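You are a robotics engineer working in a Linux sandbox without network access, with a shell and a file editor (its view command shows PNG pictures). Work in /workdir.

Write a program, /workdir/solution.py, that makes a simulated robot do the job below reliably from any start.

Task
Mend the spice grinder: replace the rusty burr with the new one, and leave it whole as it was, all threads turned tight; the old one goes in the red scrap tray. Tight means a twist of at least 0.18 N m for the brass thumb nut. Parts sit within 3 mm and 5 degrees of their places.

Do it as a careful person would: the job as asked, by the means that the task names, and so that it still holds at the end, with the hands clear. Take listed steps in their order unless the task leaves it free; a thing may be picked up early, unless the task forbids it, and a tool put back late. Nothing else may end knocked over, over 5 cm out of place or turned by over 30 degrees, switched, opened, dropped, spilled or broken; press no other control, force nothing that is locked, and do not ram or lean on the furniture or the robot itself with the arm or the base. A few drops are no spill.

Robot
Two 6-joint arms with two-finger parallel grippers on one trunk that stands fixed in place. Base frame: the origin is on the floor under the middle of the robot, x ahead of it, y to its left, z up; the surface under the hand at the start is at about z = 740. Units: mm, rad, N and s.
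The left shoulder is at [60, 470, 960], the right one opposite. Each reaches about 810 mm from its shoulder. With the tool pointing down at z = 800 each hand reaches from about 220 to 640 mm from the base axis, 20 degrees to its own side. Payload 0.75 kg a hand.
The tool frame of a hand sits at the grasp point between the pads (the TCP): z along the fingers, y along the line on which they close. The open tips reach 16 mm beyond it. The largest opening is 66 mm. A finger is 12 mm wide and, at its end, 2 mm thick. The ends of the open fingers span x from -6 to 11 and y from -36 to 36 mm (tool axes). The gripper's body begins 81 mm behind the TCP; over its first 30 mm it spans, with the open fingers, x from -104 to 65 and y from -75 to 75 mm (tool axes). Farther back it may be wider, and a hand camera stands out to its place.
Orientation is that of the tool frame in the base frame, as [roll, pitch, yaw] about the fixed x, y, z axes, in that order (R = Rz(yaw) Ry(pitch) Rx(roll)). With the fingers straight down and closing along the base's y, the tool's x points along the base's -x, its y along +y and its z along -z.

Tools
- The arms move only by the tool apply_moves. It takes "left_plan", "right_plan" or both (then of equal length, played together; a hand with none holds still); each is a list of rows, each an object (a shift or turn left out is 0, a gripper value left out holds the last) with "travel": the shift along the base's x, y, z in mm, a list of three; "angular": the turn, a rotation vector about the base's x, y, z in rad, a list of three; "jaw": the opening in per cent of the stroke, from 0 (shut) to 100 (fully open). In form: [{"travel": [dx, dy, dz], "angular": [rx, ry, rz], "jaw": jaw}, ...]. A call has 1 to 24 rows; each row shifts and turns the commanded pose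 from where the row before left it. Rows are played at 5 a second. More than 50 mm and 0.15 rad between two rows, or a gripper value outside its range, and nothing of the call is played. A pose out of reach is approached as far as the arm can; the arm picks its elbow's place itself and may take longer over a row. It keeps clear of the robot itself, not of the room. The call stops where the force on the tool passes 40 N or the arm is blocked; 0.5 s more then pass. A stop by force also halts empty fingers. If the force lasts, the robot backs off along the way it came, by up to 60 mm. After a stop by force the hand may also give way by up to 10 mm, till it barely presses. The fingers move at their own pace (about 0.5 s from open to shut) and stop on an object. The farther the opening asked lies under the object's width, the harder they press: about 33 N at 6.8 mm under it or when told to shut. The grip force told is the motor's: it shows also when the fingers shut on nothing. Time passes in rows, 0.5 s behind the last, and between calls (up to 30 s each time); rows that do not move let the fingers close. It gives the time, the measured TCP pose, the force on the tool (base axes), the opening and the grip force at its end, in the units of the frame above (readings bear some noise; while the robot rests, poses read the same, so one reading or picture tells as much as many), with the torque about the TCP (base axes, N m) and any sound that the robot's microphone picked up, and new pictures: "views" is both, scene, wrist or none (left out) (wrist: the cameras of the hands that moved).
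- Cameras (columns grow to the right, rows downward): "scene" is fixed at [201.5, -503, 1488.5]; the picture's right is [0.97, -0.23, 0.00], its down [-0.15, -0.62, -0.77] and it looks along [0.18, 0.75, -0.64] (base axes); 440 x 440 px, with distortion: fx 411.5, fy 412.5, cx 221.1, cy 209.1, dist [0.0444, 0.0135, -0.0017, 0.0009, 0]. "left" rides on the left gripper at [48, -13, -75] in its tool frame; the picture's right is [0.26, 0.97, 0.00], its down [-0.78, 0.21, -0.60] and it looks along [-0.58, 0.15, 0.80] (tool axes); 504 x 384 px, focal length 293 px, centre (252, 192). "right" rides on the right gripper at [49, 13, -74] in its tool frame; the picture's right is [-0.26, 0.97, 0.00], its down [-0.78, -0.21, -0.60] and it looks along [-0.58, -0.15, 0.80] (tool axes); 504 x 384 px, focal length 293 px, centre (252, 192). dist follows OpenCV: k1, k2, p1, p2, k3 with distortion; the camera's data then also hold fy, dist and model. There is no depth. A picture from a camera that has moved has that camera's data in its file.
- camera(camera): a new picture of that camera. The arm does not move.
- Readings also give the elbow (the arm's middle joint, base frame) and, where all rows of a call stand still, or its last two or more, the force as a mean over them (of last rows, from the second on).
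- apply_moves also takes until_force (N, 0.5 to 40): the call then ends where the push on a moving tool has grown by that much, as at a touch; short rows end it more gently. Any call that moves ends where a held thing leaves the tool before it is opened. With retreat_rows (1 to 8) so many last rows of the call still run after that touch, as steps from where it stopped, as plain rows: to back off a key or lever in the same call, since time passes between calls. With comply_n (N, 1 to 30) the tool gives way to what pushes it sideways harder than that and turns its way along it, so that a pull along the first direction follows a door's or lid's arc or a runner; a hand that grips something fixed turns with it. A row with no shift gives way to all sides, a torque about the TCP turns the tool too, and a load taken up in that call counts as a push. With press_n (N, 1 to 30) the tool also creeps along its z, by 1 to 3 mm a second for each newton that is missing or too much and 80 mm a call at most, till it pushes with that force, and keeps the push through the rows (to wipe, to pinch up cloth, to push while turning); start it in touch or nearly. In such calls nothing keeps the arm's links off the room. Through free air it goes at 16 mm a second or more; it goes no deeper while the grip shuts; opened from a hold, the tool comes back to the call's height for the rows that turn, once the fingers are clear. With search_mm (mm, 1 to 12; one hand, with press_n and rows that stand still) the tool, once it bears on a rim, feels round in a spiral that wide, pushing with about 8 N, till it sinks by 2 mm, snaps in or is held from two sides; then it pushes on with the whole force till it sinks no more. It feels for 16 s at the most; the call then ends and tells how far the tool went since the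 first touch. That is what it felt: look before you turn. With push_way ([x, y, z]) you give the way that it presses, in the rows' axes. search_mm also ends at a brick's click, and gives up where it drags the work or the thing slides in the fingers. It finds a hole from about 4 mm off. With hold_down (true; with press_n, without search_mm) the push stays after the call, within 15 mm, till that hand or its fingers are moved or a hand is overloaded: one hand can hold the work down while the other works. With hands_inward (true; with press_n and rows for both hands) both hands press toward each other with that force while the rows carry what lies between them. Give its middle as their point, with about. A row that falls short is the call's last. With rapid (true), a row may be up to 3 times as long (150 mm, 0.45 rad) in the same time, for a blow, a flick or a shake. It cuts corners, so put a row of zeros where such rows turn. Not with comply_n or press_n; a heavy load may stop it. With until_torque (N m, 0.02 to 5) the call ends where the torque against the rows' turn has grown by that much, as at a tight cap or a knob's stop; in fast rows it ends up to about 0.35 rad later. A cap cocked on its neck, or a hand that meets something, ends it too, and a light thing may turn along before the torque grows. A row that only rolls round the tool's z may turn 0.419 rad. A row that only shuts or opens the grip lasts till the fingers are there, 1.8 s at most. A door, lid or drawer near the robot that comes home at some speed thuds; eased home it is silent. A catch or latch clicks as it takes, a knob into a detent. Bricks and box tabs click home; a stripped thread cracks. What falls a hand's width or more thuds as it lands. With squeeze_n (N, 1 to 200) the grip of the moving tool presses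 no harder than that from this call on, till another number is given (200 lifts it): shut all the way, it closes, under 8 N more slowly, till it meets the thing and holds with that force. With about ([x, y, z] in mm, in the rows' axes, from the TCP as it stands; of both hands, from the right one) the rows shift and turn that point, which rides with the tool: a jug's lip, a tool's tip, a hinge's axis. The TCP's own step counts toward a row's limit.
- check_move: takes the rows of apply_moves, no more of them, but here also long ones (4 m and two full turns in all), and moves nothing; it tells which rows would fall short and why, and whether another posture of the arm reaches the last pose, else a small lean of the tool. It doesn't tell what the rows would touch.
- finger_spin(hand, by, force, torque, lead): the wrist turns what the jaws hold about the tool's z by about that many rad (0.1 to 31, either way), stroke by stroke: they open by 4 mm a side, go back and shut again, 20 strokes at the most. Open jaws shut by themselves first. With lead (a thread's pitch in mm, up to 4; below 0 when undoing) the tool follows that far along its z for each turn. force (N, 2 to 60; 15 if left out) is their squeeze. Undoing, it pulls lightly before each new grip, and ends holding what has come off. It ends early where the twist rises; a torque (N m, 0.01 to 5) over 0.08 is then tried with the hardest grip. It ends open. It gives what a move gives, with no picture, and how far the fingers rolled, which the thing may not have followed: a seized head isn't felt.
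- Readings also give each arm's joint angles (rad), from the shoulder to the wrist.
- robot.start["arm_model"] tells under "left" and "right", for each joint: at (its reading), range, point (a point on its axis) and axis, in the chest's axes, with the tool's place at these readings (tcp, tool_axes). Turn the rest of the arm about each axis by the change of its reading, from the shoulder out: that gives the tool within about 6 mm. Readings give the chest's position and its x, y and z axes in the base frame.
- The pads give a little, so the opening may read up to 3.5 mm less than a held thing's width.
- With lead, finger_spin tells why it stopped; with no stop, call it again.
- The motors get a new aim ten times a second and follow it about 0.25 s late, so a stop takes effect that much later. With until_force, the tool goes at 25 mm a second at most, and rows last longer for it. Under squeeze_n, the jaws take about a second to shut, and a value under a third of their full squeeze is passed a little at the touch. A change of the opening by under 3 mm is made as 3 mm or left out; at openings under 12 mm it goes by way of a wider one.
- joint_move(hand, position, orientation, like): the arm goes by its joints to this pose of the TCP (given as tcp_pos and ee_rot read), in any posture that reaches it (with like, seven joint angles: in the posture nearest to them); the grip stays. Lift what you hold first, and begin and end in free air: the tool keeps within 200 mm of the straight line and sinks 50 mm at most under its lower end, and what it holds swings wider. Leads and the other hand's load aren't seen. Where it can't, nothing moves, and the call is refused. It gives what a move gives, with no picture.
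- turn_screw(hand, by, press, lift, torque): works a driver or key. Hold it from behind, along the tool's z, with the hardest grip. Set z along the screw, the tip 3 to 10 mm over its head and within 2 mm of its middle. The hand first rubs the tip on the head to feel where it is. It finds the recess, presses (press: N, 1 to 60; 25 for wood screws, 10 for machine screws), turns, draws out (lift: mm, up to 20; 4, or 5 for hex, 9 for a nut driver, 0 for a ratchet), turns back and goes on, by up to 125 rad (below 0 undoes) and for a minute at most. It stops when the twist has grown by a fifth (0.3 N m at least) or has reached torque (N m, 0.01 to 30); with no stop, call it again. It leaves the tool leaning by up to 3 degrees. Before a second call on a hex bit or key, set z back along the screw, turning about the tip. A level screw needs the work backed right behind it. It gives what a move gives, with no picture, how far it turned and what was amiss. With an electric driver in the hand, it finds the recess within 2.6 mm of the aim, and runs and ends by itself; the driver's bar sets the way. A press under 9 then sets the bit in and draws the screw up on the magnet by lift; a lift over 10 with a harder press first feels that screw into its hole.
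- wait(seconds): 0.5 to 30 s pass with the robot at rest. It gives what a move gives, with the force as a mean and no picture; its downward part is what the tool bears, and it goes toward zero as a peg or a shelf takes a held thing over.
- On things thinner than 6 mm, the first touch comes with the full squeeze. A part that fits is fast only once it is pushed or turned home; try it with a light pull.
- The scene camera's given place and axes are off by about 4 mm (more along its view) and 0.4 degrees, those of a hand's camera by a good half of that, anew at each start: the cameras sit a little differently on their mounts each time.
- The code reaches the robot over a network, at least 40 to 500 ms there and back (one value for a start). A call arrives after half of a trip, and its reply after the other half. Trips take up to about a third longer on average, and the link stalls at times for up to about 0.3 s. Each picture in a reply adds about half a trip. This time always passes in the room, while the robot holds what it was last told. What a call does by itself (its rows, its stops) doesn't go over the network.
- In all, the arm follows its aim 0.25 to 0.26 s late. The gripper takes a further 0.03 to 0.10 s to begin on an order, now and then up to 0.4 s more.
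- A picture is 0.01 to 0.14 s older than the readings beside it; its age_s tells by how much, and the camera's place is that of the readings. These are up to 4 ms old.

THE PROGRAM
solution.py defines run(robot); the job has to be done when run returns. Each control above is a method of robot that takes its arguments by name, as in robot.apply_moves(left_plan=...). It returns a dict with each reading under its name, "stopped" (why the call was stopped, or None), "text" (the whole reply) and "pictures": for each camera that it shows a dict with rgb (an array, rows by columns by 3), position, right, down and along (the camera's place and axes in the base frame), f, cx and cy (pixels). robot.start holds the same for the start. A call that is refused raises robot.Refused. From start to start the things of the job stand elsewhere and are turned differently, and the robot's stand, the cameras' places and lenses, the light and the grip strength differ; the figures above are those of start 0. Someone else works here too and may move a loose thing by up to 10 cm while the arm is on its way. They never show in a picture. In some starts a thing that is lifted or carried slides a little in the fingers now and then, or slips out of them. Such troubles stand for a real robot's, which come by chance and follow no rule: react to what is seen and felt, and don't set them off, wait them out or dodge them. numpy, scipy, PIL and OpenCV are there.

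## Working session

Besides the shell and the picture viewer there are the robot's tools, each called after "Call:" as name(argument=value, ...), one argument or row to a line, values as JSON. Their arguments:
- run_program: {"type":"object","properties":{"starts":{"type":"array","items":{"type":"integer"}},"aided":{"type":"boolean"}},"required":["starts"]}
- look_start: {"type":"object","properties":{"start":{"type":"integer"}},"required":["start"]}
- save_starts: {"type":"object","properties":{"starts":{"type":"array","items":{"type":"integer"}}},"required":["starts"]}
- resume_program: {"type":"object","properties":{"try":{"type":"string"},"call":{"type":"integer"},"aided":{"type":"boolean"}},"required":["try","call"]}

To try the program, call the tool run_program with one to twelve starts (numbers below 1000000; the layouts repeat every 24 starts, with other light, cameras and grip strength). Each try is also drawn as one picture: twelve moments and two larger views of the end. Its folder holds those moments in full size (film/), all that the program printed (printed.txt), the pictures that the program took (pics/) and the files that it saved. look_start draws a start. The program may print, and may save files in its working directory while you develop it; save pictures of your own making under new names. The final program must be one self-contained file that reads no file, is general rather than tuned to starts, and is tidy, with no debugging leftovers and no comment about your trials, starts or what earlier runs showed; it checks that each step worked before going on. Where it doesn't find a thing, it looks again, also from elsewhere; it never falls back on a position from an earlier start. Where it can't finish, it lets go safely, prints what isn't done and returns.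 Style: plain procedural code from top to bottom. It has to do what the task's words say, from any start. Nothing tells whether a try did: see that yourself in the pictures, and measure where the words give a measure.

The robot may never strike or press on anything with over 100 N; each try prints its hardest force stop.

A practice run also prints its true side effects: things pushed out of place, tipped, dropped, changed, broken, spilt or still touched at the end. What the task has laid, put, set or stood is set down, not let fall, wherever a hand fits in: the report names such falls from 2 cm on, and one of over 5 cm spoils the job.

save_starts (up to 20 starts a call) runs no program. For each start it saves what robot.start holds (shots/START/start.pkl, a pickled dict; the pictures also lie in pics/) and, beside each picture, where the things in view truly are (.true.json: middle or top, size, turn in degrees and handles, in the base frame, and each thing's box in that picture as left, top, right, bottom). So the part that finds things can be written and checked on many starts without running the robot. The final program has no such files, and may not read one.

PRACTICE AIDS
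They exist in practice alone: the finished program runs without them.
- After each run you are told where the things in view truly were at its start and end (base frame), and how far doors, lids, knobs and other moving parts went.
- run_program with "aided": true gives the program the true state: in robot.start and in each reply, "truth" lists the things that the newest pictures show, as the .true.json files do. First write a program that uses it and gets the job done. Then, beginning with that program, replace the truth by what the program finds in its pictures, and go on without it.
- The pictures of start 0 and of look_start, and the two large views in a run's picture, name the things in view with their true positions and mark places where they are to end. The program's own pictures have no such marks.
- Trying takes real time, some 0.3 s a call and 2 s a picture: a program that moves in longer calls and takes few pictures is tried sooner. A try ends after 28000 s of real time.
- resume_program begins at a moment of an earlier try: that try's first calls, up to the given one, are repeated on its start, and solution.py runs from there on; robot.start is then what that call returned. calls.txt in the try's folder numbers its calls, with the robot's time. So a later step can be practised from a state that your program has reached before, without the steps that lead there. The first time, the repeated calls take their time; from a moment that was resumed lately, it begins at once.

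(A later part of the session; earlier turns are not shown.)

```bash
cd /workdir/src; cat a_geo.py b_parts.py c_arm.py
```

```text
"""Mend the spice grinder: take it apart, swap the burr and build it up again.

Things are found by matching solid models of them to the hand cameras' pictures. The grinder
also serves as the gauge that tells how far each arm's joints lie from their readings.
Poses are 4 x 4 matrices in the base frame; units are mm, rad and N.
"""
from itertools import product
from types import SimpleNamespace

import cv2
import numpy as np
from scipy.ndimage import gaussian_filter1d
from scipy.spatial import ConvexHull
from scipy.spatial.transform import Rotation

TABLE = 740.0           # height of the table top
WRIST = 200.0           # the wrist's centre lies this far behind the TCP
REACH = 597.0           # and is kept within this distance of the shoulder
STROKE = 66.0           # widest opening of the fingers
PAD = (2.5, 0, 7.5)     # the point of the tool at which the pads best hold a part
STUD_TOP = 196.0        # heights on the grinder: the end of the threaded stud,
SHOULDER = 182.0        # the end of the square shaft below it,
NUT_FREE = 190.3        # and where the nut's thread lets go
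PITCH = 1.0             # of that thread
TRAY_FLOOR = 4.0        # height of the scrap tray's floor
SWING = 5.2             # how far the wrist turns the nut in one stroke
TWIST = 0.32            # N m read on the nut when it is tight, the wrist's friction included
PITCHES = np.linspace(-0.63, 0.87, 11)                      # of the tool, over a lying part
LEANS = (0, 0.15, 0.3, 0.45, 0.6, 0.68, 0.75, 0.82)         # and over a standing one
JOINTS = [0, 1, 3, 4, 5, 6]                                 # the readings that are real joints
MARGINS = np.array([12, 5, 12, 12, 12, 12]) * 1e-2          # how far each keeps from its stops
FRICTION = np.array([6, 11, 10.5, 8, 1.5, 5.5]) * 1e-3      # how far each joint trails its aim
GRID = np.stack(np.meshgrid(np.arange(100, 860, 5.0), np.arange(-800, 800, 5.0), [TABLE],
                            indexing="ij"), -1)[:, :, 0]    # the spots of the table that are mapped


class Trouble(Exception):
    """A step did not work out, but may if it is tried again; the text says what is amiss."""


class DeadEnd(Exception):
    """A step cannot be done."""


# ---------------------------------------------------------------- poses and fitting

inv = np.linalg.inv
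norm = np.linalg.norm


def frame(place=(0, 0, 0), turn=(0, 0, 0)):
    pose = np.eye(4)
    pose[:3, :3] = cv2.Rodrigues(np.array(turn, float))[0]
    pose[:3, 3] = place
    return pose


def upright(place, yaw):
    return frame(place, (0, 0, yaw))


TURNS = [upright((0, 0, 0), step * np.pi / 12) for step in range(24)]


def pointing_down(place, yaw, pitch=0.0):
    """A tool pose whose fingers point down, swung by pitch toward the bearing yaw."""
    return upright(place, yaw) @ frame(turn=(0, np.pi - pitch, 0))


def raised(pose, height):
    return frame((0, 0, height)) @ pose


def drawn_back(pose, length):
    return pose @ frame((0, 0, -length))


def turned_about(point, turn):
    return frame(point, turn) @ frame(-np.asarray(point))


def carry(pose, points):
    return np.asarray(points, float) @ pose[:3, :3].T + pose[:3, 3]


def gap(start, goal):
    """The shift and the turn, in base axes, that lead from one pose to another."""
    turn = Rotation.from_matrix(goal[:3, :3] @ start[:3, :3].T).as_rotvec()
    return np.r_[goal[:3, 3] - start[:3, 3], turn]


def apart(one, other):
    return norm(one[:3, 3] - other[:3, 3])


def shifted(pose, step):
    """The pose that such a shift and turn lead to."""
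    return frame(step[:3]) @ turned_about(pose[:3, 3], step[3:]) @ pose


def yaw_of(pose):
    return np.arctan2(pose[1, 0], pose[0, 0])


def tilt_of(pose):
    return np.arccos(np.clip(pose[2, 2], -1, 1))


def angle_about(axis, start, goal):
    return np.arctan2(axis @ np.cross(start, goal), start @ goal - (start @ axis) * (goal @ axis))


def refine(misses, values, spread, scale, weight):
    """Robust least squares; the values are expected within their spread of zero."""
    for _ in range(4):
        miss = misses(values)
        slope = np.array([misses(values + step) - miss for step in np.diag(spread * 1e-3)]) * 1e3
        weighted = slope * weight / (1 + (miss / scale) ** 2)
        values = values - spread * np.linalg.solve(weighted @ slope.T + np.eye(len(values)),
                                                   weighted @ miss + values / spread)
    return values


# ---------------------------------------------------------------- solid models

PALETTE = {
    "table": (185, 165, 90), "iron": (35, 35, 40), "brass": (150, 110, 22),
    "copper": (120, 45, 15), "rim": (190, 135, 85), "bowl": (60, 14, 6), "knob": (100, 55, 35),
    "steel": (165, 168, 175), "mirror": (160, 148, 95), "rust": (105, 48, 28),
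    "red": (140, 20, 20), "black": (10, 10, 12),
}
COLOURS = np.array(list(PALETTE.values()), np.float32)


def lathe(paint, profile, at=(0, 0)):
    """A surface turned about an upright axis, from (radius, height) pairs."""
    return SimpleNamespace(paint=list(PALETTE).index(paint), faces=None,
                           profile=np.array(profile, float), centre=np.array([*at, 0.0]))


def block(paint, corners):
    """A convex solid with eight corners, listed as by itertools.product."""
    corners = np.array(corners, float)
    faces = np.unique(ConvexHull(corners).equations.round(7), axis=0)
    return SimpleNamespace(paint=list(PALETTE).index(paint), faces=faces, corners=corners)


def box(paint, xs, ys, zs):
    return block(paint, list(product(xs, ys, zs)))


def pillar(paint, half, low, high):
    return box(paint, (-half, half), (-half, half), (low, high))


def first_hit(solid, origin, rays):
    """How far along each ray the solid is met; infinite where it is missed."""
    if solid.faces is not None:
        along = rays @ solid.faces[:, :3].T
        depth = -(solid.faces[:, :3] @ origin + solid.faces[:, 3]) / along
        enter = np.where(along < 0, depth, -np.inf).max(1)
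        leave = np.where(along >= 0, depth, np.inf).min(1)
        return np.where((0 < enter) & (enter < leave), enter, np.inf)
    (x, y, z), (dx, dy, dz) = origin - solid.centre, rays.T
    best = np.full(len(rays), np.inf)
    for (r0, z0), (r1, z1) in zip(solid.profile, solid.profile[1:]):
        if z0 == z1:
            depth = (z0 - z) / dz
            radius = np.hypot(x + depth * dx, y + depth * dy)
            hits = [(depth, (radius - r0) * (radius - r1) <= 0)]
        else:
            flare = (r1 - r0) / (z1 - z0)
            radius = r0 + flare * (z - z0)
            a = dx * dx + dy * dy - (flare * dz) ** 2
            b = x * dx + y * dy - radius * flare * dz
            root = np.sqrt(b * b - a * (x * x + y * y - radius * radius))
            hits = [(depth, (z + depth * dz - z0) * (z + depth * dz - z1) <= 0)
                    for depth in ((-b - root) / a, (-b + root) / a)]
        for depth, inside in hits:
            best = np.where(inside & (0 < depth) & (depth < best), depth, best)
    return best


def cast(eye, scene, rays):
    """Depth and paint met by rays from a camera; the scene is a list of (solids, pose)."""
    depth, paint = np.full(len(rays), np.inf), np.zeros(len(rays), int)
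    for solids, pose in scene:
        local = inv(pose) @ eye
        turned = rays @ local[:3, :3].T
        for solid in solids:
            with np.errstate(all="ignore"):
                hit = first_hit(solid, local[:3, 3], turned)
            paint[hit < depth] = solid.paint
            depth = np.minimum(depth, hit)
    return depth, paint


def outline(eye, scene):
    """Points on all edges and silhouettes of a scene, each with a neighbour along its line."""
    steps = (np.arange(32)[:, None] + 0.5) / 32
    angles = np.arange(96) * np.pi / 48
    pairs = []
    for solids, pose in scene:
        for solid in solids:
            if solid.faces is not None:
                lines = [solid.corners[[a, a + b]] for a in range(8) for b in (1, 2, 4)
                         if not a & b]
            else:
                lines = []
                x, y, z = carry(inv(pose), eye[:3, 3]) - solid.centre
                for (r0, z0), (r1, z1) in zip(solid.profile, solid.profile[1:]):
                    if z0 != z1:
                        ratio = (r0 + (r1 - r0) / (z1 - z0) * (z - z0)) / max(np.hypot(x, y), 1e-6)
                        sides = np.arctan2(y, x) + np.arccos(np.clip(ratio, -1, 1)) * np.r_[-1, 1]
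                        lines += list(np.stack([ring(r0, z0, sides), ring(r1, z1, sides)], 1)
                                      + solid.centre)
                pairs += [carry(pose, solid.centre + [ring(r, h, angles), ring(r, h, angles + 0.01)])
                          for r, h in solid.profile if r > 0]
            pairs += [carry(pose, [a + steps * (b - a), a + (steps + 0.01) * (b - a)])
                      for a, b in lines]
    return np.concatenate(pairs, 1)


def ring(radius, height, angles):
    return np.column_stack([radius * np.cos(angles), radius * np.sin(angles),
                            np.full(len(angles), height)])


# ---------------------------------------------------------------- the things of the job

def thing(name, solids, low, high, tint, folds, sure, **more):
    """A thing whose origin is the middle of its foot.

    Low and high bound it, it looks the same in so many folds of a turn, and it is where it was
    expected if the share sure of its edges is found there in a picture.
    """
    hull = outline(frame((1, 1, 1e4)), [(solids, np.eye(4))])[0]
    item = SimpleNamespace(name=name, solids=solids, low=np.array(low, float), hull=hull,
                           high=np.array(high, float), tint=tint, folds=folds, sure=sure,
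                           pose=None, place="table", lies=[], **more)
    item.lie = SimpleNamespace(pose=np.eye(4), folds=folds, solids=solids)
    return item


def resting(item, turn):
    """The turned pose in which a thing just touches level zero."""
    return raised(turn, -carry(turn, item.hull)[:, 2].min())


def add_lie(part, tilt, spin, handle, width, yaws=(0, 180), pad=PAD, solids=None):
    """A way in which a part can lie on the table: its grip's point, width and yaws, and its look."""
    pose = resting(part, frame(turn=(0, np.radians(tilt), 0)) @ upright((0, 0, 0), np.radians(spin)))
    part.lies.append(SimpleNamespace(pose=pose, folds=1 if tilt % 180 else part.folds, pad=pad,
                                     handle=handle, width=width, yaws=np.radians(yaws),
                                     solids=solids or part.solids))
    part.lie = part.lies[0]


def make_burr(name, body, top, tint):
    """Bright steel mirrors the table on its steep faces, and the ceiling on those that look up."""
    def solids(side):
        return [lathe(top, [(0, 0), (19.2, 0)]), lathe(top, [(8.9, 36), (0, 36)]),
                lathe(side, [(19.2, 0), (19.2, 3), (11.5, 18), (8.9, 18), (8.9, 36)]),
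                pillar("black", 4.35, -0.05, 36.05)]

    burr = thing(name, solids(body), (-19, -19, 0), (19, 19, 36), tint, 4, 0.65, seat=100, bore=0)
    add_lie(burr, 0, 0, (0, 0, 28), 18, range(0, 360, 15))
    add_lie(burr, 106, 0, (0, 0, 29), 18, solids=solids(top))
    add_lie(burr, 180, 0, (0, 0, 3), 35, range(0, 360, 30))
    return burr


def make_nut():
    """On the grinder the nut's knurled side mirrors the dark bowl."""
    def solids(side):
        return [lathe(side, [(13.4, 0), (13.4, 14)]),
                lathe("brass", [(13.4, 14), (11, 15.5), (9, 18.5), (5, 20.5), (0, 21)]),
                lathe("brass", [(13.4, 0), (3.3, 0)]), lathe("black", [(3.3, 0), (0, 0)])]

    nut = thing("thumb nut", solids("knob"), (-14, -14, 0), (14, 14, 21), "brass", 24, 0.65,
                seat=184, bore=0)
    add_lie(nut, 0, 0, (0, 0, 11.8), 26, range(0, 360, 30), (0, 0, 7.5), solids("brass"))
    add_lie(nut, 90, 0, (0, 0, 8), 26, solids=solids("brass"))
    add_lie(nut, 180, 0, (0, 0, 7), 26, range(0, 360, 30), solids=solids("brass"))
    return nut


def make_things():
    """Each part has the heights of its seat on the shaft and of the mouth of its bore."""
    screws = [lathe("brass", [(3.1, 100), (3.1, 100.8), (0, 102)], at)
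              for at in product((-50.3, 50.3), repeat=2)]
    base = thing("grinder", screws + [
        pillar("iron", 70, 0, 14), pillar("iron", 57, 14, 91), pillar("iron", 61.5, 91, 100),
        lathe("iron", [(29.5, 100), (29.5, 110)]),
        lathe("steel", [(29.5, 110), (28, 111.3), (22.8, 111.3), (22.8, 108)]),
        pillar("iron", 4, 100, SHOULDER - 0.5), pillar("steel", 4, SHOULDER - 0.5, SHOULDER),
        lathe("steel", [(3, SHOULDER), (3, STUD_TOP), (0, STUD_TOP)]),
    ], (-70, -70, 0), (70, 70, 100), "copper", 1, 0.4)
    hopper = thing("hopper", [
        lathe("copper", [(34, 0), (34, 12), (33, 12), (43.4, 32), (52.9, 51), (52.9, 67.3)]),
        lathe("rim", [(52.9, 67.3), (50.1, 67.3)]),
        lathe("bowl", [(50.1, 67.3), (50.1, 51), (40.6, 32), (30, 12), (30, 0)]),
        box("iron", (-6, 6), (-49, 49), (60, 67.5)),
        lathe("iron", [(11, 57), (11, 72), (0, 72)]),
    ], (-53, -53, 0), (53, 53, 72), "copper", 2, 0.5, seat=100, bore=57)
    add_lie(hopper, 0, 0, (0, 0, 66), 20, (90, 270))
    add_lie(hopper, 70, 0, None, 0, solids=hopper.solids[:3] + hopper.solids[4:])
    crank = thing("crank", [
        lathe("iron", [(0, 0), (11, 0), (11, 12), (0, 12)]),
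        box("iron", (0, 85), (-5.7, 5.7), (3.5, 9.5)),
        lathe("iron", [(0, 1.5), (8.8, 1.5), (8.8, 11.5), (0, 11.5)], (85, 0)),
        lathe("knob", [(6.3, 11.5), (9.7, 22), (13, 29), (13, 35), (12.2, 39), (8, 42), (0, 43)],
              (85, 0)),
    ], (-12, -13, 0), (98, 13, 42), "iron", 1, 0.6, seat=172, bore=0)
    add_lie(crank, 0, 0, (0, 0, 11.3), 22)
    for spin in (-90, 90):
        add_lie(crank, 82, spin, (85, 0, 32), 25)
    walls = [box("red", (x, x + 2), (-49, 49), (0, 30)) for x in (-64, 62)]
    walls += [box("red", (-64, 64), (y, y + 2), (0, 30)) for y in (-49, 47)]
    tray = thing("scrap tray", walls + [box("red", (-64, 64), (-49, 49), (0, TRAY_FLOOR))],
                 (-65, -50, 0), (65, 50, 30), "red", 2, 0.5)
    old = make_burr("rusty burr", "rust", "rust", "copper")
    new = make_burr("new burr", "mirror", "steel", "steel")
    nut = make_nut()
    for part in (old, hopper, crank, nut):
        part.place = "grinder"
    return SimpleNamespace(base=base, hopper=hopper, crank=crank, nut=nut, tray=tray,
                           old=old, new=new, things=[base, old, new, hopper, crank, nut, tray],
                           main=None, blocked=[], room=np.full(GRID.shape[:2], 200.0))


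def grinder(job):
    """The base and the parts that are on it."""
    return [job.base] + [part for part in job.things if part.place == "grinder"]


def scene_of(things):
    return [(item.solids if item.place in ("grinder", "hand") else item.lie.solids, item.pose)
            for item in things if item.pose is not None]


def moved(scene, motion):
    return [(solids, motion @ pose) for solids, pose in scene]


def finger_corners(width, side, sections):
    """Corners of a finger between cross-sections (z, x range, y range outside the pad)."""
    return [(x, side * (width / 2 + y), z) for z, xs, ys in sections for y in ys for x in xs]


FINGER_TIP = (16.4, (-1.5, 8.4), (0.1, 1.8))
FINGER = (FINGER_TIP, (-45, (-22.8, 21), (5.8, 27.9)))
FINGER_COVERS = ((FINGER_TIP, (-62, (-28.7, 24.5), (7, 35))),
                 ((-24, (0, 24), (0, 32)), (-40, (0, 30), (0, 36)), (-58, (-20, 30), (4, 36))))


# ---------------------------------------------------------------- the arms

def make_arm(robot, name):
    start, model = robot.start, robot.start["arm_model"][name]
    chest, end = np.eye(4), np.eye(4)
    chest[:3, :3], chest[:3, 3] = np.transpose(start["chest axes"]), start["chest position"]
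    end[:3, :3] = Rotation.from_matrix(np.transpose(model["tool_axes"])).as_matrix()
    end[:3, 3] = model["tcp"]
    axes = np.array(model["axis"])[JOINTS] @ chest[:3, :3].T
    arm = SimpleNamespace(
        robot=robot, name=name, side=1 if name == "left" else -1,
        at=np.array(model["at"])[JOINTS], limits=np.array(model["range"])[JOINTS],
        axes=axes / norm(axes, axis=1)[:, None], end=chest @ end,
        points=carry(chest, np.array(model["point"])[JOINTS]),
        offsets=np.zeros(6), mount=np.zeros(6), slack=np.zeros(6), held=None, grip=None)
    take_readings(arm, start)
    picture, camera = start["pictures"][name], np.eye(4)
    camera[:3, :3] = Rotation.from_matrix(
        np.column_stack([picture["right"], picture["down"], picture["along"]])).as_matrix()
    camera[:3, 3] = picture["position"]
    arm.camera, arm.aim = inv(arm.read) @ camera, arm.read
    reset_aim(arm)
    return arm


def reset_aim(arm):
    """Command the pose that is read, so that the commanded pose is known from here on."""
    try:
        reply = arm.robot.joint_move(
            hand=arm.name, position=arm.read[:3, 3].tolist(), like=arm.posture,
            orientation=Rotation.from_matrix(arm.read[:3, :3]).as_euler("xyz").tolist())
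    except arm.robot.Refused:
        return
    arm.aim, arm.slack = arm.read, np.zeros(6)
    take_readings(arm, reply)


def take_readings(arm, reply):
    key = arm.name + "_"
    turn = Rotation.from_euler("xyz", reply[key + "ee_rot"]).as_rotvec()
    arm.read = frame(reply[key + "tcp_pos"], turn)
    arm.posture = list(reply[key + "joint angles"])
    arm.angles = np.array(arm.posture)[JOINTS]
    arm.force, arm.moment = np.array(reply[key + "wrist_force"]), np.array(reply[key + "moment"])
    arm.width, arm.stopped = reply[key + "width"], reply.get("stopped")
    if arm.held:
        arm.held.pose = tool(arm) @ arm.grip


def forward(arm, angles, joints=6):
    """The tool's pose at these joint angles."""
    pose = np.eye(4)
    for j in range(joints):
        pose = pose @ turned_about(arm.points[j], arm.axes[j] * (angles[j] - arm.at[j]))
    return pose @ arm.end


def tool(arm, moment=None):
    """Where the tool truly is, or was in a picture: the readings with the joints' offsets."""
    moment = moment or arm
    return forward(arm, moment.angles + arm.offsets) @ inv(forward(arm, moment.angles)) @ moment.read


def stretch(arm, pose):
    return norm(carry(pose, (0, 0, -WRIST)) - arm.points[1])


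def solve(arm, pose):
    """Joint angles for a tool pose, with the elbow up and the wrist bent down."""
    shoulder, elbow = arm.points[1], arm.points[2]
    upper, fore = elbow - shoulder, carry(arm.end, (0, 0, -WRIST)) - elbow
    bend = (stretch(arm, pose) ** 2 - upper @ upper - fore @ fore) / (2 * norm(upper) * norm(fore))
    bent = angle_about(arm.axes[2], upper, fore)
    angles = arm.at.copy()
    angles[1] = 0.8                 # leaning forward, so that the arm turns to face the pose
    angles[2] += np.sign(bent) * np.arccos(np.clip(bend, -1, 1)) - bent
    for j, column in ((0, None), (1, None), (3, 2), (4, 2), (5, 0)):
        now = forward(arm, angles)
        axis = (forward(arm, angles, j) @ inv(arm.end))[:3, :3] @ arm.axes[j]
        start, goal = (carry(p, (0, 0, -WRIST)) - shoulder if column is None else p[:3, column]
                       for p in (now, pose))
        angles[j] += angle_about(axis, start, goal)
    return (angles + np.pi) % (2 * np.pi) - np.pi


def reachable(arm, pose):
    if not 230 < stretch(arm, pose) <= REACH:
        return False
    angles = solve(arm, pose) - arm.offsets
    inside = (arm.limits[:, 0] + MARGINS < angles) & (angles < arm.limits[:, 1] - MARGINS)
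    return inside.all() and abs(angles[3]) < 1.5 and angles[4] > 0.3


def bearing(arm, point):
    return np.arctan2(point[1] - arm.points[1][1], point[0] - arm.points[1][0])


def within_reach(arm, pose):
    """The pose, leaned toward the shoulder about the held part's foot as far as reach demands."""
    pivot = (pose @ arm.grip if arm.held else pose)[:3, 3]
    way = bearing(arm, pivot)
    lean = turned_about(pivot, 0.005 * np.array([np.sin(way), -np.cos(way), 0]))
    for _ in range(120):
        if stretch(arm, pose) <= REACH:
            break
        pose = lean @ pose
    return pose


def lag_of(arm):
    """How far gravity and friction keep each joint from its aim."""
    return solve(arm, arm.aim) - solve(arm, arm.read)


def play(arm, aims, jaw=None, **options):
    """Lead the commanded pose through the aims, a row each, and note where it is left."""
    for first in range(0, len(aims), 24):
        path, lag = [arm.aim] + aims[first:first + 24], lag_of(arm)
        rows = [{"travel": step[:3].round(4).tolist(), "angular": step[3:].round(6).tolist(),
                 **({} if jaw is None else {"jaw": jaw})} for step in map(gap, path, path[1:])]
        reply = arm.robot.apply_moves(**{arm.name + "_plan": rows}, **options)
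        take_readings(arm, reply)
        arm.aim, cut_short = path[-1], arm.stopped or "out of reach" in reply["text"]
        if cut_short:
            arm.aim, arm.slack = forward(arm, solve(arm, arm.read) + lag), np.zeros(6)
        if arm.held and (arm.width < arm.held.lie.width - 8
                         or "left the tool" in (arm.stopped or "")):
            part, arm.held, part.place = arm.held, None, "lost"
            raise Trouble(f"the {part.name} slipped out of the fingers")
        if cut_short:
            break


def set_jaw(arm, width):
    play(arm, [arm.aim] * 2, min(100.0, 100 * width / STROKE))


def ease(arm):
    """Take back the push with which the hand bears down."""
    for _ in range(4):
        if arm.force[2] < 2.5:
            break
        play(arm, between(arm.aim, raised(arm.aim, 1.2 * arm.force[2]), 2))


def course(arm, start, goal, step, least=2):
    """Joint angles along a straight line, the tool turning the way its joints allow."""
    first, last = solve(arm, start), solve(arm, goal)
    turn = max(abs(last - first).max(), norm(gap(start, goal)[3:]))
    count = int(max(least, np.ceil(apart(start, goal) / step), np.ceil(turn / 0.1)))
    angles = []
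    for share in np.arange(1, count + 1) / count:
        pose = forward(arm, first + share * (last - first))
        pose[:3, 3] = start[:3, 3] + share * (goal[:3, 3] - start[:3, 3])
        angles.append(solve(arm, within_reach(arm, pose)))
    return angles


def move(arm, *goals, step=40, **options):
    """Go through poses, aiming each joint ahead by part of what friction holds it back."""
    start, sag, aims = tool(arm), lag_of(arm) - arm.slack, [arm.aim]
    before = solve(arm, start)
    for number, goal in enumerate(goals, 1):
        goal = within_reach(arm, goal)
        for angles in course(arm, start, goal, step, 1 + (number == len(goals))):
            ahead = 0.7 * FRICTION * np.sign(angles - before)
            arm.slack = arm.slack + 0.4 * (abs(angles - before) > 1e-3) * (ahead - arm.slack)
            aims += between(aims[-1], forward(arm, angles - arm.offsets + sag + arm.slack))
            before = angles
        start = goal
    play(arm, aims[1:], **options)


def between(start, goal, least=1):
    """Poses from one to another, no farther apart than a row may go."""
    step = gap(start, goal)
    count = max(least, int(max(norm(step[:3]) / 49, norm(step[3:]) / 0.145)) + 1)
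    return [shifted(start, step * row / count) for row in range(1, count + 1)]


def nudge(arm, step, **options):
    """A small shift and turn, with part of the friction taken up in joints that reverse."""
    now, lag, slack = tool(arm), lag_of(arm), arm.slack
    wanted = solve(arm, shifted(now, step)) - solve(arm, now)
    turning = abs(wanted) > np.array([1, 1, 1, 2, 1, 3]) * 0.7e-3
    ahead = wanted + 0.3 * turning * (FRICTION * np.sign(wanted) - slack)
    play(arm, between(arm.aim, forward(arm, solve(arm, arm.aim) + ahead), 3), **options)
    arm.slack = np.clip(slack + lag_of(arm) - lag, -FRICTION, FRICTION)


def settle(arm, goal, tolerance=0.8, tries=5):
    """Bring the tool onto a pose, minding its height less than the rest and pressing on nothing."""
    goal = within_reach(arm, goal)
    for _ in range(tries):
        if arm.force[2] > 5:
            ease(arm)
            goal = raised(goal, max(0, tool(arm)[2, 3] + 1 - goal[2, 3]))
        error = gap(tool(arm), goal)
        if norm(error * (1, 1, 0.4, 50, 50, 25)) < tolerance:
            break
        if norm(error[:3]) > 6 or norm(error[3:]) > 0.05:
            move(arm, goal, step=10)
        else:
            nudge(arm, 0.7 * error)
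```

```bash
cd /workdir/src; cat d_see.py e_plan.py
```

```text
# ---------------------------------------------------------------- pictures

def look(arm):
    picture = arm.robot.camera(camera=arm.name)["pictures"][arm.name]
    return view_of(arm, picture)


def view_of(arm, picture):
    view = SimpleNamespace(arm=arm, angles=arm.angles, read=arm.read, width=arm.width,
                           rgb=np.array(picture["rgb"], np.float32)[..., :3], focal=picture["f"],
                           centre=np.array([picture["cx"], picture["cy"]]) - 0.5)
    view.size = np.array(view.rgb.shape[1::-1])
    red, green, blue = cv2.split(view.rgb + 4)
    yellow = (green > 1.25 * blue) & (green > 0.7 * red) & (green < 1.1 * red) & (green > 70)
    view.table = np.median(view.rgb[yellow], axis=0) if yellow.sum() > 500 else COLOURS[0]
    view.hues = hues(view.rgb / view.table)
    place_camera(view)
    return view


def hues(colours):
    """Warmth, blueness and lightness of colours that are given as multiples of the table's."""
    red, green, blue = np.moveaxis(colours, -1, 0)
    light = (red + green) / 2
    return np.stack([1.3 * (red - green) / (red + green + 0.1), (blue - light) / (blue + light + 0.1),
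                     0.8 * (light - 1) / (light + 1)], -1)


def camera_on(arm):
    return frame(arm.mount[:3], arm.mount[3:]) @ arm.camera


def place_camera(view):
    """Set the camera's pose, and mask what the fingers hide, by the arm's present calibration."""
    view.eye = camera_on(view.arm)
    covered = np.zeros(view.rgb.shape[:2], np.uint8)
    for side, sections in product((-1, 1), FINGER_COVERS):
        corners = pixels(view, finger_corners(view.width, side, sections))
        cv2.fillConvexPoly(covered, cv2.convexHull(corners.round().astype(np.int32)), 1)
    view.mask = cv2.dilate(covered, np.ones((9, 9))) > 0
    view.eye = tool(view.arm, view) @ view.eye


def pixels(view, points):
    local = carry(inv(view.eye), points)
    return view.focal * local[..., :2] / np.maximum(local[..., 2:], 1e-3) + view.centre


def rays(view, spots):
    flat = (np.asarray(spots, float) - view.centre) / view.focal
    return np.concatenate([flat, np.ones(flat.shape[:-1] + (1,))], -1)


def on_level(view, spot, height):
    """The point at a given height that a pixel shows."""
    way = view.eye[:3, :3] @ rays(view, spot)
    return view.eye[:3, 3] + way * (height - view.eye[2, 3]) / min(way[2], -0.05)


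def in_sight(view, spots):
    """Which pixels lie in the picture and are not hidden by the fingers."""
    inside = ((spots > 4) & (spots < view.size - 5)).all(-1)
    column, row = np.where(inside[..., None], spots, 0).round().astype(int).T
    return inside & ~view.mask[row, column].T


def find_edges(view, scene, others, reach):
    """Look across each visible edge of a scene's model for the step in colour it should make."""
    points, beside = outline(view.eye, scene)
    spots = pixels(view, points)
    along = pixels(view, beside) - spots
    along /= norm(along, axis=1)[:, None] + 1e-12
    across = along[:, ::-1] * (-1, 1)
    depth = carry(inv(view.eye), points)[:, 2]
    keep = np.flatnonzero(in_sight(view, spots))

    offsets = np.array([-2, -0.25, 0.25, 2])[:, None, None]
    probes = rays(view, spots[keep] + offsets * across[keep]).reshape(-1, 3)
    met, paint = (a.reshape(4, -1) for a in cast(view.eye, scene + others, probes))
    step = COLOURS[paint[2]] - COLOURS[paint[1]]
    plain = np.flatnonzero((norm(step, axis=1) > 40) & (abs(met[1:3].min(0) - depth[keep]) < 7)
                           & (paint[0] == paint[1]) & (paint[2] == paint[3]))
    plain = plain[np.unique(spots[keep[plain]] // 3, axis=0, return_index=True)[1]]
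    if len(plain) < 8:
        return None
    keep, step = keep[plain], step[plain]
    points, spots, along, across = points[keep], spots[keep], along[keep], across[keep]

    shifts = np.arange(-reach - 2, reach + 2.1, 0.5)
    profile = 0
    for aside in (-1, 0, 1):
        grid = (spots + aside * along)[:, None] + shifts[:, None] * across[:, None]
        colours = cv2.remap(view.rgb, grid.astype(np.float32), None, cv2.INTER_LINEAR,
                            borderMode=cv2.BORDER_REPLICATE)
        profile = profile + (colours * step[:, None]).sum(2) / (3 * norm(step, axis=1)[:, None])
    slope = 2 * gaussian_filter1d(profile, 1.4, axis=1, order=1, mode="nearest")
    before, middle, after, shifts = slope[:, :-2], slope[:, 1:-1], slope[:, 2:], shifts[1:-1]
    peaks = (middle >= before) & (middle > after) & (abs(shifts) <= reach)
    merit = np.where(peaks, middle * np.exp(-0.5 * (shifts / reach) ** 2), 0)
    best = np.arange(len(merit)), merit.argmax(1)
    curve = np.minimum(before - 2 * middle + after, -1e-6)
    shift = (shifts + 0.25 * (before - after) / curve)[best]
    shift += 0.3 * np.sign(step.sum(1))         # blur moves an edge toward its darker side
    found = (merit[best] > 0) & (middle[best] > np.maximum(3, 0.06 * norm(step, axis=1)))
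    if found.sum() < 8:
        return None
    return SimpleNamespace(points=points[found], across=across[found], sought=len(found),
                           spots=(spots + shift[:, None] * across)[found])


def misses(view, edges, motion):
    """By how many pixels the model's edges, moved so, miss those found in the picture."""
    return ((pixels(view, carry(motion, edges.points)) - edges.spots) * edges.across).sum(1)


def fit(view, scene, others, pivot, spread, reaches=(8, 5, 3, 2)):
    """The motion that lays a scene on the picture, and the share of its edges that then agree.

    The spread bounds the shift along, and the turn about, the axes of the pivot's frame.
    """
    def motion(values):
        return pivot @ frame(values[:3], values[3:]) @ inv(pivot)

    values = np.zeros(6)
    zoom = np.clip(0.6 * view.focal / carry(inv(view.eye), pivot[:3, 3])[2], 1, 2)
    for reach in zoom * np.array(reaches):
        edges = find_edges(view, moved(scene, motion(values)), others, reach)
        if not edges:
            return np.eye(4), 0.0
        edges.points = carry(inv(motion(values)), edges.points)
        values = refine(lambda v: misses(view, edges, motion(v)), values, np.array(spread, float),
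                        reach / 4, 70 / len(edges.points))
    agreeing = abs(misses(view, edges, motion(values))) < 1.2 * zoom
    return motion(values), agreeing.sum() / (edges.sought + 8)


def match(view, scene, middle, span, hidden=False):
    """Slide a drawing of a scene over the picture by up to span pixels.

    Gives the level shift of its middle that fits best, and how alike the hues are there, up to 1.
    """
    spots = pixels(view, outline(view.eye, scene)[0])
    low = np.maximum(spots.min(0) - 10, -span)
    high = np.minimum(spots.max(0) + 10, view.size + span)
    if (high - low < 10).any():
        return np.eye(4), 0.0
    grain = int((high - low).max() // 80) + 1
    low, high, span = (low // grain).astype(int), (high // grain).astype(int), int(span / grain) + 1
    grid = np.stack(np.meshgrid(*map(np.arange, low, high)), -1)
    depth, paint = cast(view.eye, scene, rays(view, (grid.reshape(-1, 2) + 0.5) * grain - 0.5))
    drawing = cv2.GaussianBlur(hues(COLOURS / COLOURS[0])[paint].reshape(*grid.shape[:2], 3), (3, 3), 0)
    zone = cv2.dilate(np.isfinite(depth).reshape(grid.shape[:2]).astype(np.float32), np.ones((9, 9)))

    width, height = view.size // grain
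    seen = ~(view.mask | hidden)[..., None]
    both = np.dstack([view.hues * seen, seen])[:height * grain, :width * grain].astype(np.float32)
    both = cv2.resize(both, (width, height), interpolation=cv2.INTER_AREA)
    both = np.pad(both, ((3 * span,) * 2, (3 * span,) * 2, (0, 0)))
    both = both[low[1] + 2 * span:high[1] + 4 * span, low[0] + 2 * span:high[0] + 4 * span]
    picture, seen = both[..., :3], both[..., 3]
    shared, ours, theirs = (cv2.matchTemplate(image, kernel, cv2.TM_CCORR) for image, kernel in (
        (picture, drawing), ((picture ** 2).sum(2), zone), (0.3 + 0.7 * seen, (drawing ** 2).sum(2))))
    score = 2 * shared / (ours + theirs + 1)
    best = np.unravel_index(score.argmax(), score.shape)
    spot = pixels(view, middle) + grain * (np.array(best[::-1]) - span)
    return frame(on_level(view, spot, middle[2]) - middle), score[best]


def nut_marks(view, pose):
    """How well the nut's knurls and its dark bore show where a pose puts them; below 0 if not."""
    def shade(spots):
        green = (view.rgb[..., 1] + 10) / view.table[1]
        return np.log(cv2.remap(green, np.float32(spots[None]), None, cv2.INTER_LINEAR,
                                borderMode=cv2.BORDER_REPLICATE)[0])

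    eye = carry(inv(pose), view.eye[:3, 3])
    eye, angles = eye / norm(eye), np.arange(60) * np.pi / 30
    side = np.concatenate([ring(13, height, angles) for height in range(2, 13)])
    spots = pixels(view, carry(pose, side))
    axis = pixels(view, carry(pose, side + (0, 0, 1))) - spots
    axis /= norm(axis, axis=1)[:, None] + 1e-9
    along, across = ((shade(spots + way) - shade(spots - way)) ** 2
                     for way in (axis, axis[:, ::-1] * (-1, 1)))
    facing = np.maximum(0, side[:, :2] @ eye[:2] / 13) * in_sight(view, spots)
    knurls = np.pi * np.mean(facing * ((across - along) / (across + along + 0.003) - 0.3))
    bore = np.percentile(shade(pixels(view, carry(pose, ring(1.5, 0, angles)))), 25)
    return knurls + max(0, -eye[2]) * np.clip(np.log(0.17) - bore, -0.4, 0.4)


def silhouettes(view, scene):
    """The part of a picture that a scene takes up."""
    covered = np.zeros(view.mask.shape, np.uint8)
    for solids, pose in scene:
        for solid in solids:
            points = outline(view.eye, [([solid], pose)])[0]
            if carry(inv(view.eye), points)[:, 2].min() > 20:
                corners = pixels(view, points).round().astype(np.int32)
                cv2.fillConvexPoly(covered, cv2.convexHull(corners), 1)
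    return cv2.dilate(covered, np.ones((7, 7))) > 0


# ---------------------------------------------------------------- keeping clear of things

def obstacles(job, but=()):
    """Boxes round the things that stand about, as (pose, low, high)."""
    boxes = [(item.pose, item.low, item.high) for item in job.things
             if item.pose is not None and item.place not in ("hand", "lost")
             and item.name not in but]
    if job.base.pose is not None and "shaft" not in but:
        boxes.append((job.base.pose, (-6, -6, 100), (6, 6, STUD_TOP)))
    return boxes


def distance(points, boxes):
    """How far each point lies from the nearest box."""
    far = np.full(len(points), 1e3)
    for pose, low, high in boxes:
        local = carry(inv(pose), points)
        far = np.minimum(far, norm(local - np.clip(local, low, high), axis=1))
    return far


def room_at(job, points):
    """How far the points lie inside the part of the table that is known to be free."""
    index = np.round((points[:, :2] - GRID[0, 0, :2]) / 5).astype(int)
    return job.room[tuple(np.clip(index, 0, np.array(job.room.shape) - 1).T)]


def clearance(job, arm, pose, width, but=()):
    """The least gap round the fingers, the gripper and the forearm, taken as balls.

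    Whatever stands beyond the free part of the table is taken to rise steeply from its edge.
    """
    balls = [(x, side * (width / 2 + y), z, radius) for x, y, z, radius
             in ((3, 1, 12, 5), (2, 4, -2, 9), (0, 9, -20, 14), (0, 17, -45, 20)) for side in (-1, 1)]
    balls += [(x, y, -96, 17) for x in np.linspace(-89, 50, 7) for y in np.linspace(-60, 60, 6)]
    balls = np.array(balls + [(*arm.camera[:3, 3], 24), (0, 0, -140, 50), (0, 0, -WRIST, 50)])
    points = carry(pose, balls[:, :3])
    elbow = carry(forward(arm, solve(arm, pose), 2) @ inv(arm.end), arm.points[2])
    points = np.vstack([points, np.linspace(points[-1], elbow, 8)])
    height = points[:, 2] - TABLE
    beyond = np.where((points[:, 0] > 400) & (height < 300),
                      0.9 * room_at(job, points) + 0.45 * height, np.inf)
    height[:4] = np.inf             # the fingertips may go down to the table
    gaps = np.minimum.reduce([distance(points, obstacles(job, but)), height, beyond])
    return (gaps - np.r_[balls[:, 3], [35] * 8]).min()


def passes(job, arm, pose):
    """Whether the arm and what it holds keep well clear of things in this pose."""
    if arm.held:
        bulk = list(product(*np.linspace(arm.held.low, arm.held.high, 5).T))
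        if distance(carry(pose @ arm.grip, bulk), obstacles(job)).min() < 17:
            return False
    return clearance(job, arm, pose, arm.width) > 12


def travel(job, arm, goal):
    """Go to a pose over whatever stands in the way; a held part is carried no higher than need be."""
    start = tool(arm)
    floor = (min if arm.held else max)(start[2, 3], goal[2, 3])
    ends = [within_reach(arm, raised(pose, floor - pose[2, 3])) for pose in (start, goal)]
    poses = ends[:1] + [forward(arm, angles) for angles in course(arm, *ends, 25 if arm.held else 40)]
    lifts = np.zeros(len(poses))
    for index, pose in enumerate(poses):
        while floor + lifts[index] < TABLE + 340 and not passes(job, arm, raised(pose, lifts[index])):
            lifts[index] += 15
    lifts[[0, -1]] = start[2, 3] - floor, goal[2, 3] - floor
    spots = np.array(poses)[:, :2, 3]
    lifts = [(lifts - 2 * np.maximum(0, norm(spots - spot, axis=1) - 40)).max() for spot in spots]
    path = [raised(pose, lift) for pose, lift in zip(poses, lifts)]
    move(arm, *[pose for pose in path if min(apart(pose, start), apart(pose, goal)) > 5], goal)
    if arm.stopped or apart(tool(arm), within_reach(arm, goal)) > 40:
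        raise Trouble(f"the {arm.name} arm was stopped on its way")


def outlook(arm, swing=0.0, radius=300.0):
    """A high pose from which the hand's camera overlooks a sector of the table."""
    way = -arm.side * swing
    place = arm.points[1][:2] + radius * np.array([np.cos(way), np.sin(way)])
    return pointing_down((*place, TABLE + 480 - 0.3 * radius), way, -0.17 * (radius < 400))


def use(job, arm):
    """Clear the other arm out of the way of this one."""
    for other in job.arms:
        if other is not arm and apart(tool(other), outlook(other)) > 40:
            travel(job, other, outlook(other))


def viewpoint(job, arm, point, near, swing=0.0, roll=0.0, pitch=0.0):
    """A pose from which the camera sees a point, as near and as steep as reach allows."""
    for away, more in product((near, near + 70, near + 140, near + 220), (0, 0.2, 0.4, 0.6, 0.8)):
        pose = pointing_down(point, bearing(arm, point) + swing, max(pitch, more))
        pose = pose @ frame(turn=(0, 0, roll)) @ frame((0.17 * away, 0, -away))
        if reachable(arm, pose) and clearance(job, arm, pose, STROKE) > 30:
            return pose
    return None
```

```bash
cd /workdir/src; cat f_find.py
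```

```text
# ---------------------------------------------------------------- finding things

def middle_of(item):
    return carry(item.pose, (item.low + item.high) / 2 + (0, 0, 70 * (item.name == "grinder")))


def group_of(job, item):
    return grinder(job) if item is job.base else [item]


def shift_group(group, motion):
    for item in group:
        item.pose = motion @ item.pose


def rest_of(job, group):
    names = [item.name for item in group]
    return scene_of(item for item in job.things if item.name not in names and item.place != "lost")


def rest(job, item, lie, level):
    """Take a thing to lie so on the table, at the place and yaw of the pose level."""
    pose, item.lie = upright((*level[:2, 3], TABLE), yaw_of(level)) @ lie.pose, lie
    if item.pose is None:
        for part in group_of(job, item):
            part.pose = raised(np.eye(4), 0 if part is item else part.seat)
    shift_group(group_of(job, item), pose @ inv(item.pose))


def level_of(item):
    return item.pose @ inv(item.lie.pose)


def lies_of(item):
    return item.lies if item.place == "lost" else [item.lie]


def match_lying(job, view, item, lie, middle, span, hidden):
    """Lay a thing so where and as turned it best matches a picture, about a point; give the score."""
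    rest(job, item, lie, frame(turn=(0, 0, yaw_of(level_of(item)))))
    rest(job, item, lie, frame(middle - middle_of(item)) @ level_of(item))
    count = 24 // lie.folds
    for steps, reach in ((np.arange(count) - count // 2, span), ((0, -1 / 3, 1 / 3), 6)):
        scene, middle, tries = scene_of(group_of(job, item)), middle_of(item), []
        for step in steps:
            turn = turned_about(middle, (0, 0, step * np.pi / 12))
            shift, score = match(view, moved(scene, turn), middle, reach, hidden)
            if item is job.nut:
                score += 0.4 * nut_marks(view, shift @ turn @ item.pose)
            tries.append((score, shift @ turn @ level_of(item)))
        score, level = max(tries, key=lambda one: one[0])
        rest(job, item, lie, level)
    return score


def fit_lying(job, view, item, turn):
    """Fit a thing on the table to a picture; give the share of its edges that agree."""
    group = group_of(job, item)
    level = (1, 0.005, 0.005) if job.main else (20, 0.06, 0.06)
    motion, share = fit(view, scene_of(group), rest_of(job, group), frame(middle_of(item)),
                        (10, 10, *level, turn))
    shift_group(group, motion)
    return share


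def locate(job, view, item, wide=False):
    """Correct the pose of a thing on the table from a picture; tell whether it was seen."""
    known, middle, tries = (item.lie, level_of(item)), middle_of(item), []
    if not wide:
        rest(job, item, *known)
        if fit_lying(job, view, item, 0.02 if item is job.base else 0.2) > item.sure:
            return True
    hidden = silhouettes(view, rest_of(job, group_of(job, item)))
    for lie in lies_of(item):
        score = match_lying(job, view, item, lie, middle, 120, hidden)
        share = fit_lying(job, view, item, 0.1)
        if score + share > 1.1 and room_at(job, middle_of(item)[None]) > 5:
            tries.append((score + 0.2 * share, lie, level_of(item)))
    rest(job, item, *(max(tries, key=lambda one: one[0])[1:] if tries else known))
    return bool(tries)


def tints(view):
    """Masks of a picture by kind of colour, judged against the table's own colour."""
    usual = view.table + 4
    red, green, blue = cv2.split((cv2.GaussianBlur(view.rgb, (3, 3), 0) + 4) / usual)
    warmth, blueness = red / green, 2 * blue / (red + green)
    grey = (usual[0] + usual[1]) / (2 * usual[2])
    masks = {
        "table": (abs(warmth - 1) < 0.17) & (abs(green - 1) < 0.42) & (blueness > 0.65)
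        & (blueness < 0.45 + 0.55 * grey),
        "lit table": (abs(warmth - 1) < 0.07) & (abs(green - 1) < 0.42) & (abs(blueness - 1) < 0.17),
        "red": warmth > 2.4, "copper": warmth > 1.45, "iron": (green < 0.5) & (warmth < 1.3),
        "brass": (blueness < 0.65) & (warmth < 1.6),
        "steel": (blueness > 0.3 + 0.7 * grey) & (green > 0.4),
    }
    return {name: mask & ~view.mask for name, mask in masks.items()}


def map_room(job, views):
    """Note how deep each spot lies in the part of the table that is bare or under known things."""
    def seen(tint):
        return np.max([cv2.remap(tints(view)[tint].astype(np.uint8), np.float32(pixels(view, GRID)),
                                 None, cv2.INTER_NEAREST) for view in views], axis=0)

    lit = seen("lit table")
    known = distance(GRID.reshape(-1, 3), obstacles(job)).reshape(lit.shape) < 25
    _, areas = cv2.connectedComponents(cv2.morphologyEx(lit | known, cv2.MORPH_OPEN, np.ones((11, 11))))
    largest = areas == np.bincount(areas[areas > 0]).argmax()
    top = cv2.fillConvexPoly(0 * lit, cv2.convexHull(cv2.findNonZero(lit & largest)), 1)
    bare = np.pad(top & (seen("table") | known), 10)
    for operation, size in ((cv2.MORPH_OPEN, 5), (cv2.MORPH_CLOSE, 9), (cv2.MORPH_OPEN, 13)):
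        bare = cv2.morphologyEx(bare, operation, np.ones((size, size)))
    inside, outside = (cv2.distanceTransform(mask, cv2.DIST_L2, 5) for mask in (bare, 1 - bare))
    job.room = 5 * (inside - outside)[10:-10, 10:-10]


def sightings(job, views, item):
    """Where and how the pictures may show a thing to lie, the likeliest first."""
    size, found = (item.high - item.low)[:2].prod() ** 0.5, []
    if item.pose is None:
        rest(job, item, item.lie, np.eye(4))
    known, lies = (item.lie, level_of(item)), lies_of(item)
    rest(job, item, *known)
    height = middle_of(item)[2]
    for view in views:
        masks, taken = tints(view), silhouettes(view, rest_of(job, group_of(job, item)))
        blobs = (masks[item.tint] & ~taken).astype(np.uint8)
        blobs = cv2.morphologyEx(blobs, cv2.MORPH_OPEN, np.ones((2, 2)))
        blobs = cv2.morphologyEx(blobs, cv2.MORPH_CLOSE, np.ones((5, 5)))
        _, _, shapes, centres = cv2.connectedComponentsWithStats(blobs)
        for (left, top, width, tall, area), centre in zip(shapes[1:], centres[1:]):
            place = on_level(view, centre, height)
            across = size * view.focal / carry(inv(view.eye), place)[2]
            around = masks["table"][max(top - 8, 0):top + tall + 8, max(left - 8, 0):left + width + 8]
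            if (0.04 < area / across ** 2 < 2 and 180 < place[0] < 760 and abs(place[1]) < 800
                    and around.sum() > 2 * (width + tall) and room_at(job, place[None]) > 5):
                for lie in lies:
                    score = match_lying(job, view, item, lie, place, 0.5 * across + 4, taken)
                    found.append((score, lie, level_of(item)))
    rest(job, item, *known)

    def merit(one):
        return 3 * one[0] + sum(score - 0.3 for score, _, level in found if apart(level, one[2]) < 30)

    found, best = [one for one in found if one[0] > 0.35], []
    for _, lie, level in sorted(found, key=merit, reverse=True):
        if all(apart(level, other) > 40 for _, other in best):
            best.append((lie, level))
    return best


def survey(job, round_):
    """Overlook the table with both hands, from other places in each round."""
    views = []
    for arm in job.arms:
        use(job, arm)
        radius = (300, 440, 370)[round_ % 3]
        for swing in ((1.05, 0.52, 0), (1.15, 0.8, 0.45, 0.05), (1.25, 0.9, 0.3, -0.3))[round_ % 3]:
            travel(job, arm, outlook(arm, swing, radius))
            views.append(steady_look(arm))
    return views


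def steady_look(arm):
    play(arm, [arm.aim])
    return look(arm)


def nearest_arm(job, point):
    return min(job.arms, key=lambda arm: norm(np.asarray(point)[:2] - arm.points[1][:2]))


def look_at(job, arm, point, near, swings=(0, 0.6, -0.6), roll=0.0):
    """A picture of a point from the first of some sides that can be reached, if any can."""
    for swing in swings:
        pose = viewpoint(job, arm, point, near, swing, roll)
        if pose is not None:
            use(job, arm)
            travel(job, arm, pose)
            return steady_look(arm)
    return None


def inspect(job, item):
    """Look at a thing from near by; tell whether it is there."""
    middle = middle_of(item)
    view = look_at(job, nearest_arm(job, middle), middle, 60 + norm(item.high) * 0.9)
    return view is not None and locate(job, view, item, wide=True)


def search(job, item, views=()):
    """Find a thing: in the given pictures, round the place where it was, or anywhere."""
    if item.pose is not None:
        last = np.r_[middle_of(item)[:2], TABLE]
        views = [look_at(job, nearest_arm(job, last), last, 280, roll=roll) for roll in (0, 1.4, -1.4)]
        views = [view for view in views if view]
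        if item is job.base and views and locate(job, views[0], item, wide=True) and inspect(job, item):
            return
    for round_ in range(4):
        known = item.pose is not None and (item.lie, level_of(item))
        for lie, level in sightings(job, views, item)[:4]:
            rest(job, item, lie, level)
            if inspect(job, item):
                return
        if known:
            rest(job, item, *known)
        if round_ < 3:
            views = survey(job, round_ + 1)
    raise DeadEnd(f"the {item.name} was not found")


# ---------------------------------------------------------------- gauging the arms

def gauge_camera(arm, views):
    """Find where the camera sits from the outline of the open fingers."""
    view = SimpleNamespace(**vars(views[0]))
    view.rgb = np.sort([one.rgb for one in views], axis=0)[-1]
    view.eye, view.mask = arm.camera, np.zeros_like(view.mask)
    fingers = [block("black", finger_corners(view.width, side, FINGER)) for side in (-1, 1)]
    shift = np.zeros(3)
    for reach in (18, 10, 5, 3):
        edges = find_edges(view, [(fingers, frame(shift))], [], reach)
        if edges:
            edges.points = edges.points - shift
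            plain = edges.points[:, 2] > np.where(edges.points[:, 0] > 3, -20, -40)
            shift = refine(lambda v: misses(view, edges, frame(v))[plain], shift, np.full(3, 3.0),
                           reach / 6, 1.0)
    arm.mount[:3] = arm.seen_mount = -shift


def gauge_arms(job, views):
    """Fit the joints' offsets, the cameras' mounts and the grinder's pose to views of it."""
    def apply(values):
        for arm, own in zip(job.arms, values[3:].reshape(2, 12)):
            arm.offsets, arm.mount = own[:6], own[6:] + np.r_[arm.seen_mount, 0, 0, 0]
        for view in views:
            view.eye = tool(view.arm, view) @ camera_on(view.arm)
        return anchor @ upright((*values[:2], 0), values[2])

    def all_misses(values):
        pose = apply(values)
        return np.concatenate([misses(view, view.edges, pose) for view in views])

    anchor = upright((*job.base.pose[:2, 3], TABLE), yaw_of(job.base.pose))
    values = np.concatenate([np.zeros(3)] + [np.r_[arm.offsets, arm.mount - np.r_[arm.seen_mount, 0, 0, 0]]
                                             for arm in job.arms])
    spread = np.r_[50, 50, 0.5, ([0.02, 0.008, 0.008, 0.04, 0.03, 0.05] + [0.5] * 3 + [0.004] * 3) * 2]
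    for scale in (20, 3, 1):
        values = refine(all_misses, values, spread, scale, 0.05)
    shift_group(grinder(job), apply(values) @ inv(job.base.pose))
    return np.median(abs(all_misses(values)))


def circle_grinder(job, main):
    """Pictures of the grinder from several sides, with both hands."""
    views = []
    for arm in sorted(job.arms, key=lambda one: one is main):
        use(job, arm)
        sides = [(0, -1.4, 0), (0.7, 0, 0.5), (0, 0, 0), (-0.7, 0, 0.5), (0, 1.4, 0)]
        if arm is main:
            sides = [(0, -2.3, 0), (0.8, 0, 0.6), (0, 0, 0), (-0.8, 0, 0.6), (0, 1.2, 0), (0, 2.3, 0)]
        for swing, roll, pitch in sides:
            pose = viewpoint(job, arm, middle_of(job.base), 150, swing, roll, pitch)
            if pose is not None:
                travel(job, arm, pose)
                views.append(steady_look(arm))
    return views


def trace_grinder(job, view):
    """Note the grinder's edges in a picture; tell how well it matches at each of its turns."""
    place_camera(view)
    scene, middle = scene_of(grinder(job)), middle_of(job.base)
    shift = match(view, scene, middle, 70)[0]
    motion, share = fit(view, moved(scene, shift), [], frame(carry(shift, middle)),
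                        (30, 30, 30, 0.1, 0.1, 0.2), (12, 8, 5, 3, 2))
    scene, pose = moved(scene, motion @ shift), motion @ shift @ job.base.pose
    view.edges = find_edges(view, scene, [], 2) if share > 0.3 else None
    if view.edges:
        view.edges.points = carry(inv(pose), view.edges.points)
    return np.array([match(view, moved(scene, pose @ turn @ inv(pose)), carry(pose, (0, 0, 120)), 4)[1]
                     for turn in TURNS])


def calibrate(job):
    """Gauge the arms on the grinder, and make sure which way its crank points."""
    main = nearest_arm(job, job.base.pose[:3, 3])
    views = circle_grinder(job, main)
    for _ in range(3):
        votes, traced, miss = np.zeros(len(TURNS)), [], np.inf
        for view in views[::-1]:
            votes += trace_grinder(job, view)
            if view.edges:
                traced.append(view)
                miss = gauge_arms(job, traced)
        if votes.argmax() == 0:
            break
        shift_group(grinder(job), job.base.pose @ TURNS[votes.argmax()] @ inv(job.base.pose))
    counts = [sum(view.arm is arm for view in traced) for arm in job.arms]
    if votes.argmax() or miss > 1.5 or min(counts) < 1 or sum(counts) < 6:
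        raise Trouble("the arms could not be gauged on the grinder")
    job.main = main
    job.base.lie.folds = 4      # without its crank, only the nearest quarter turn is to be sought


def get_bearings(job):
    views = survey(job, 0)
    for arm in job.arms:
        gauge_camera(arm, [view for view in views if view.arm is arm])
    for view in views:
        place_camera(view)
    search(job, job.base, views)
    calibrate(job)
    for view in views:
        place_camera(view)
    for item in (job.tray, job.new):
        search(job, item, views)
        map_room(job, views)
    return True
```

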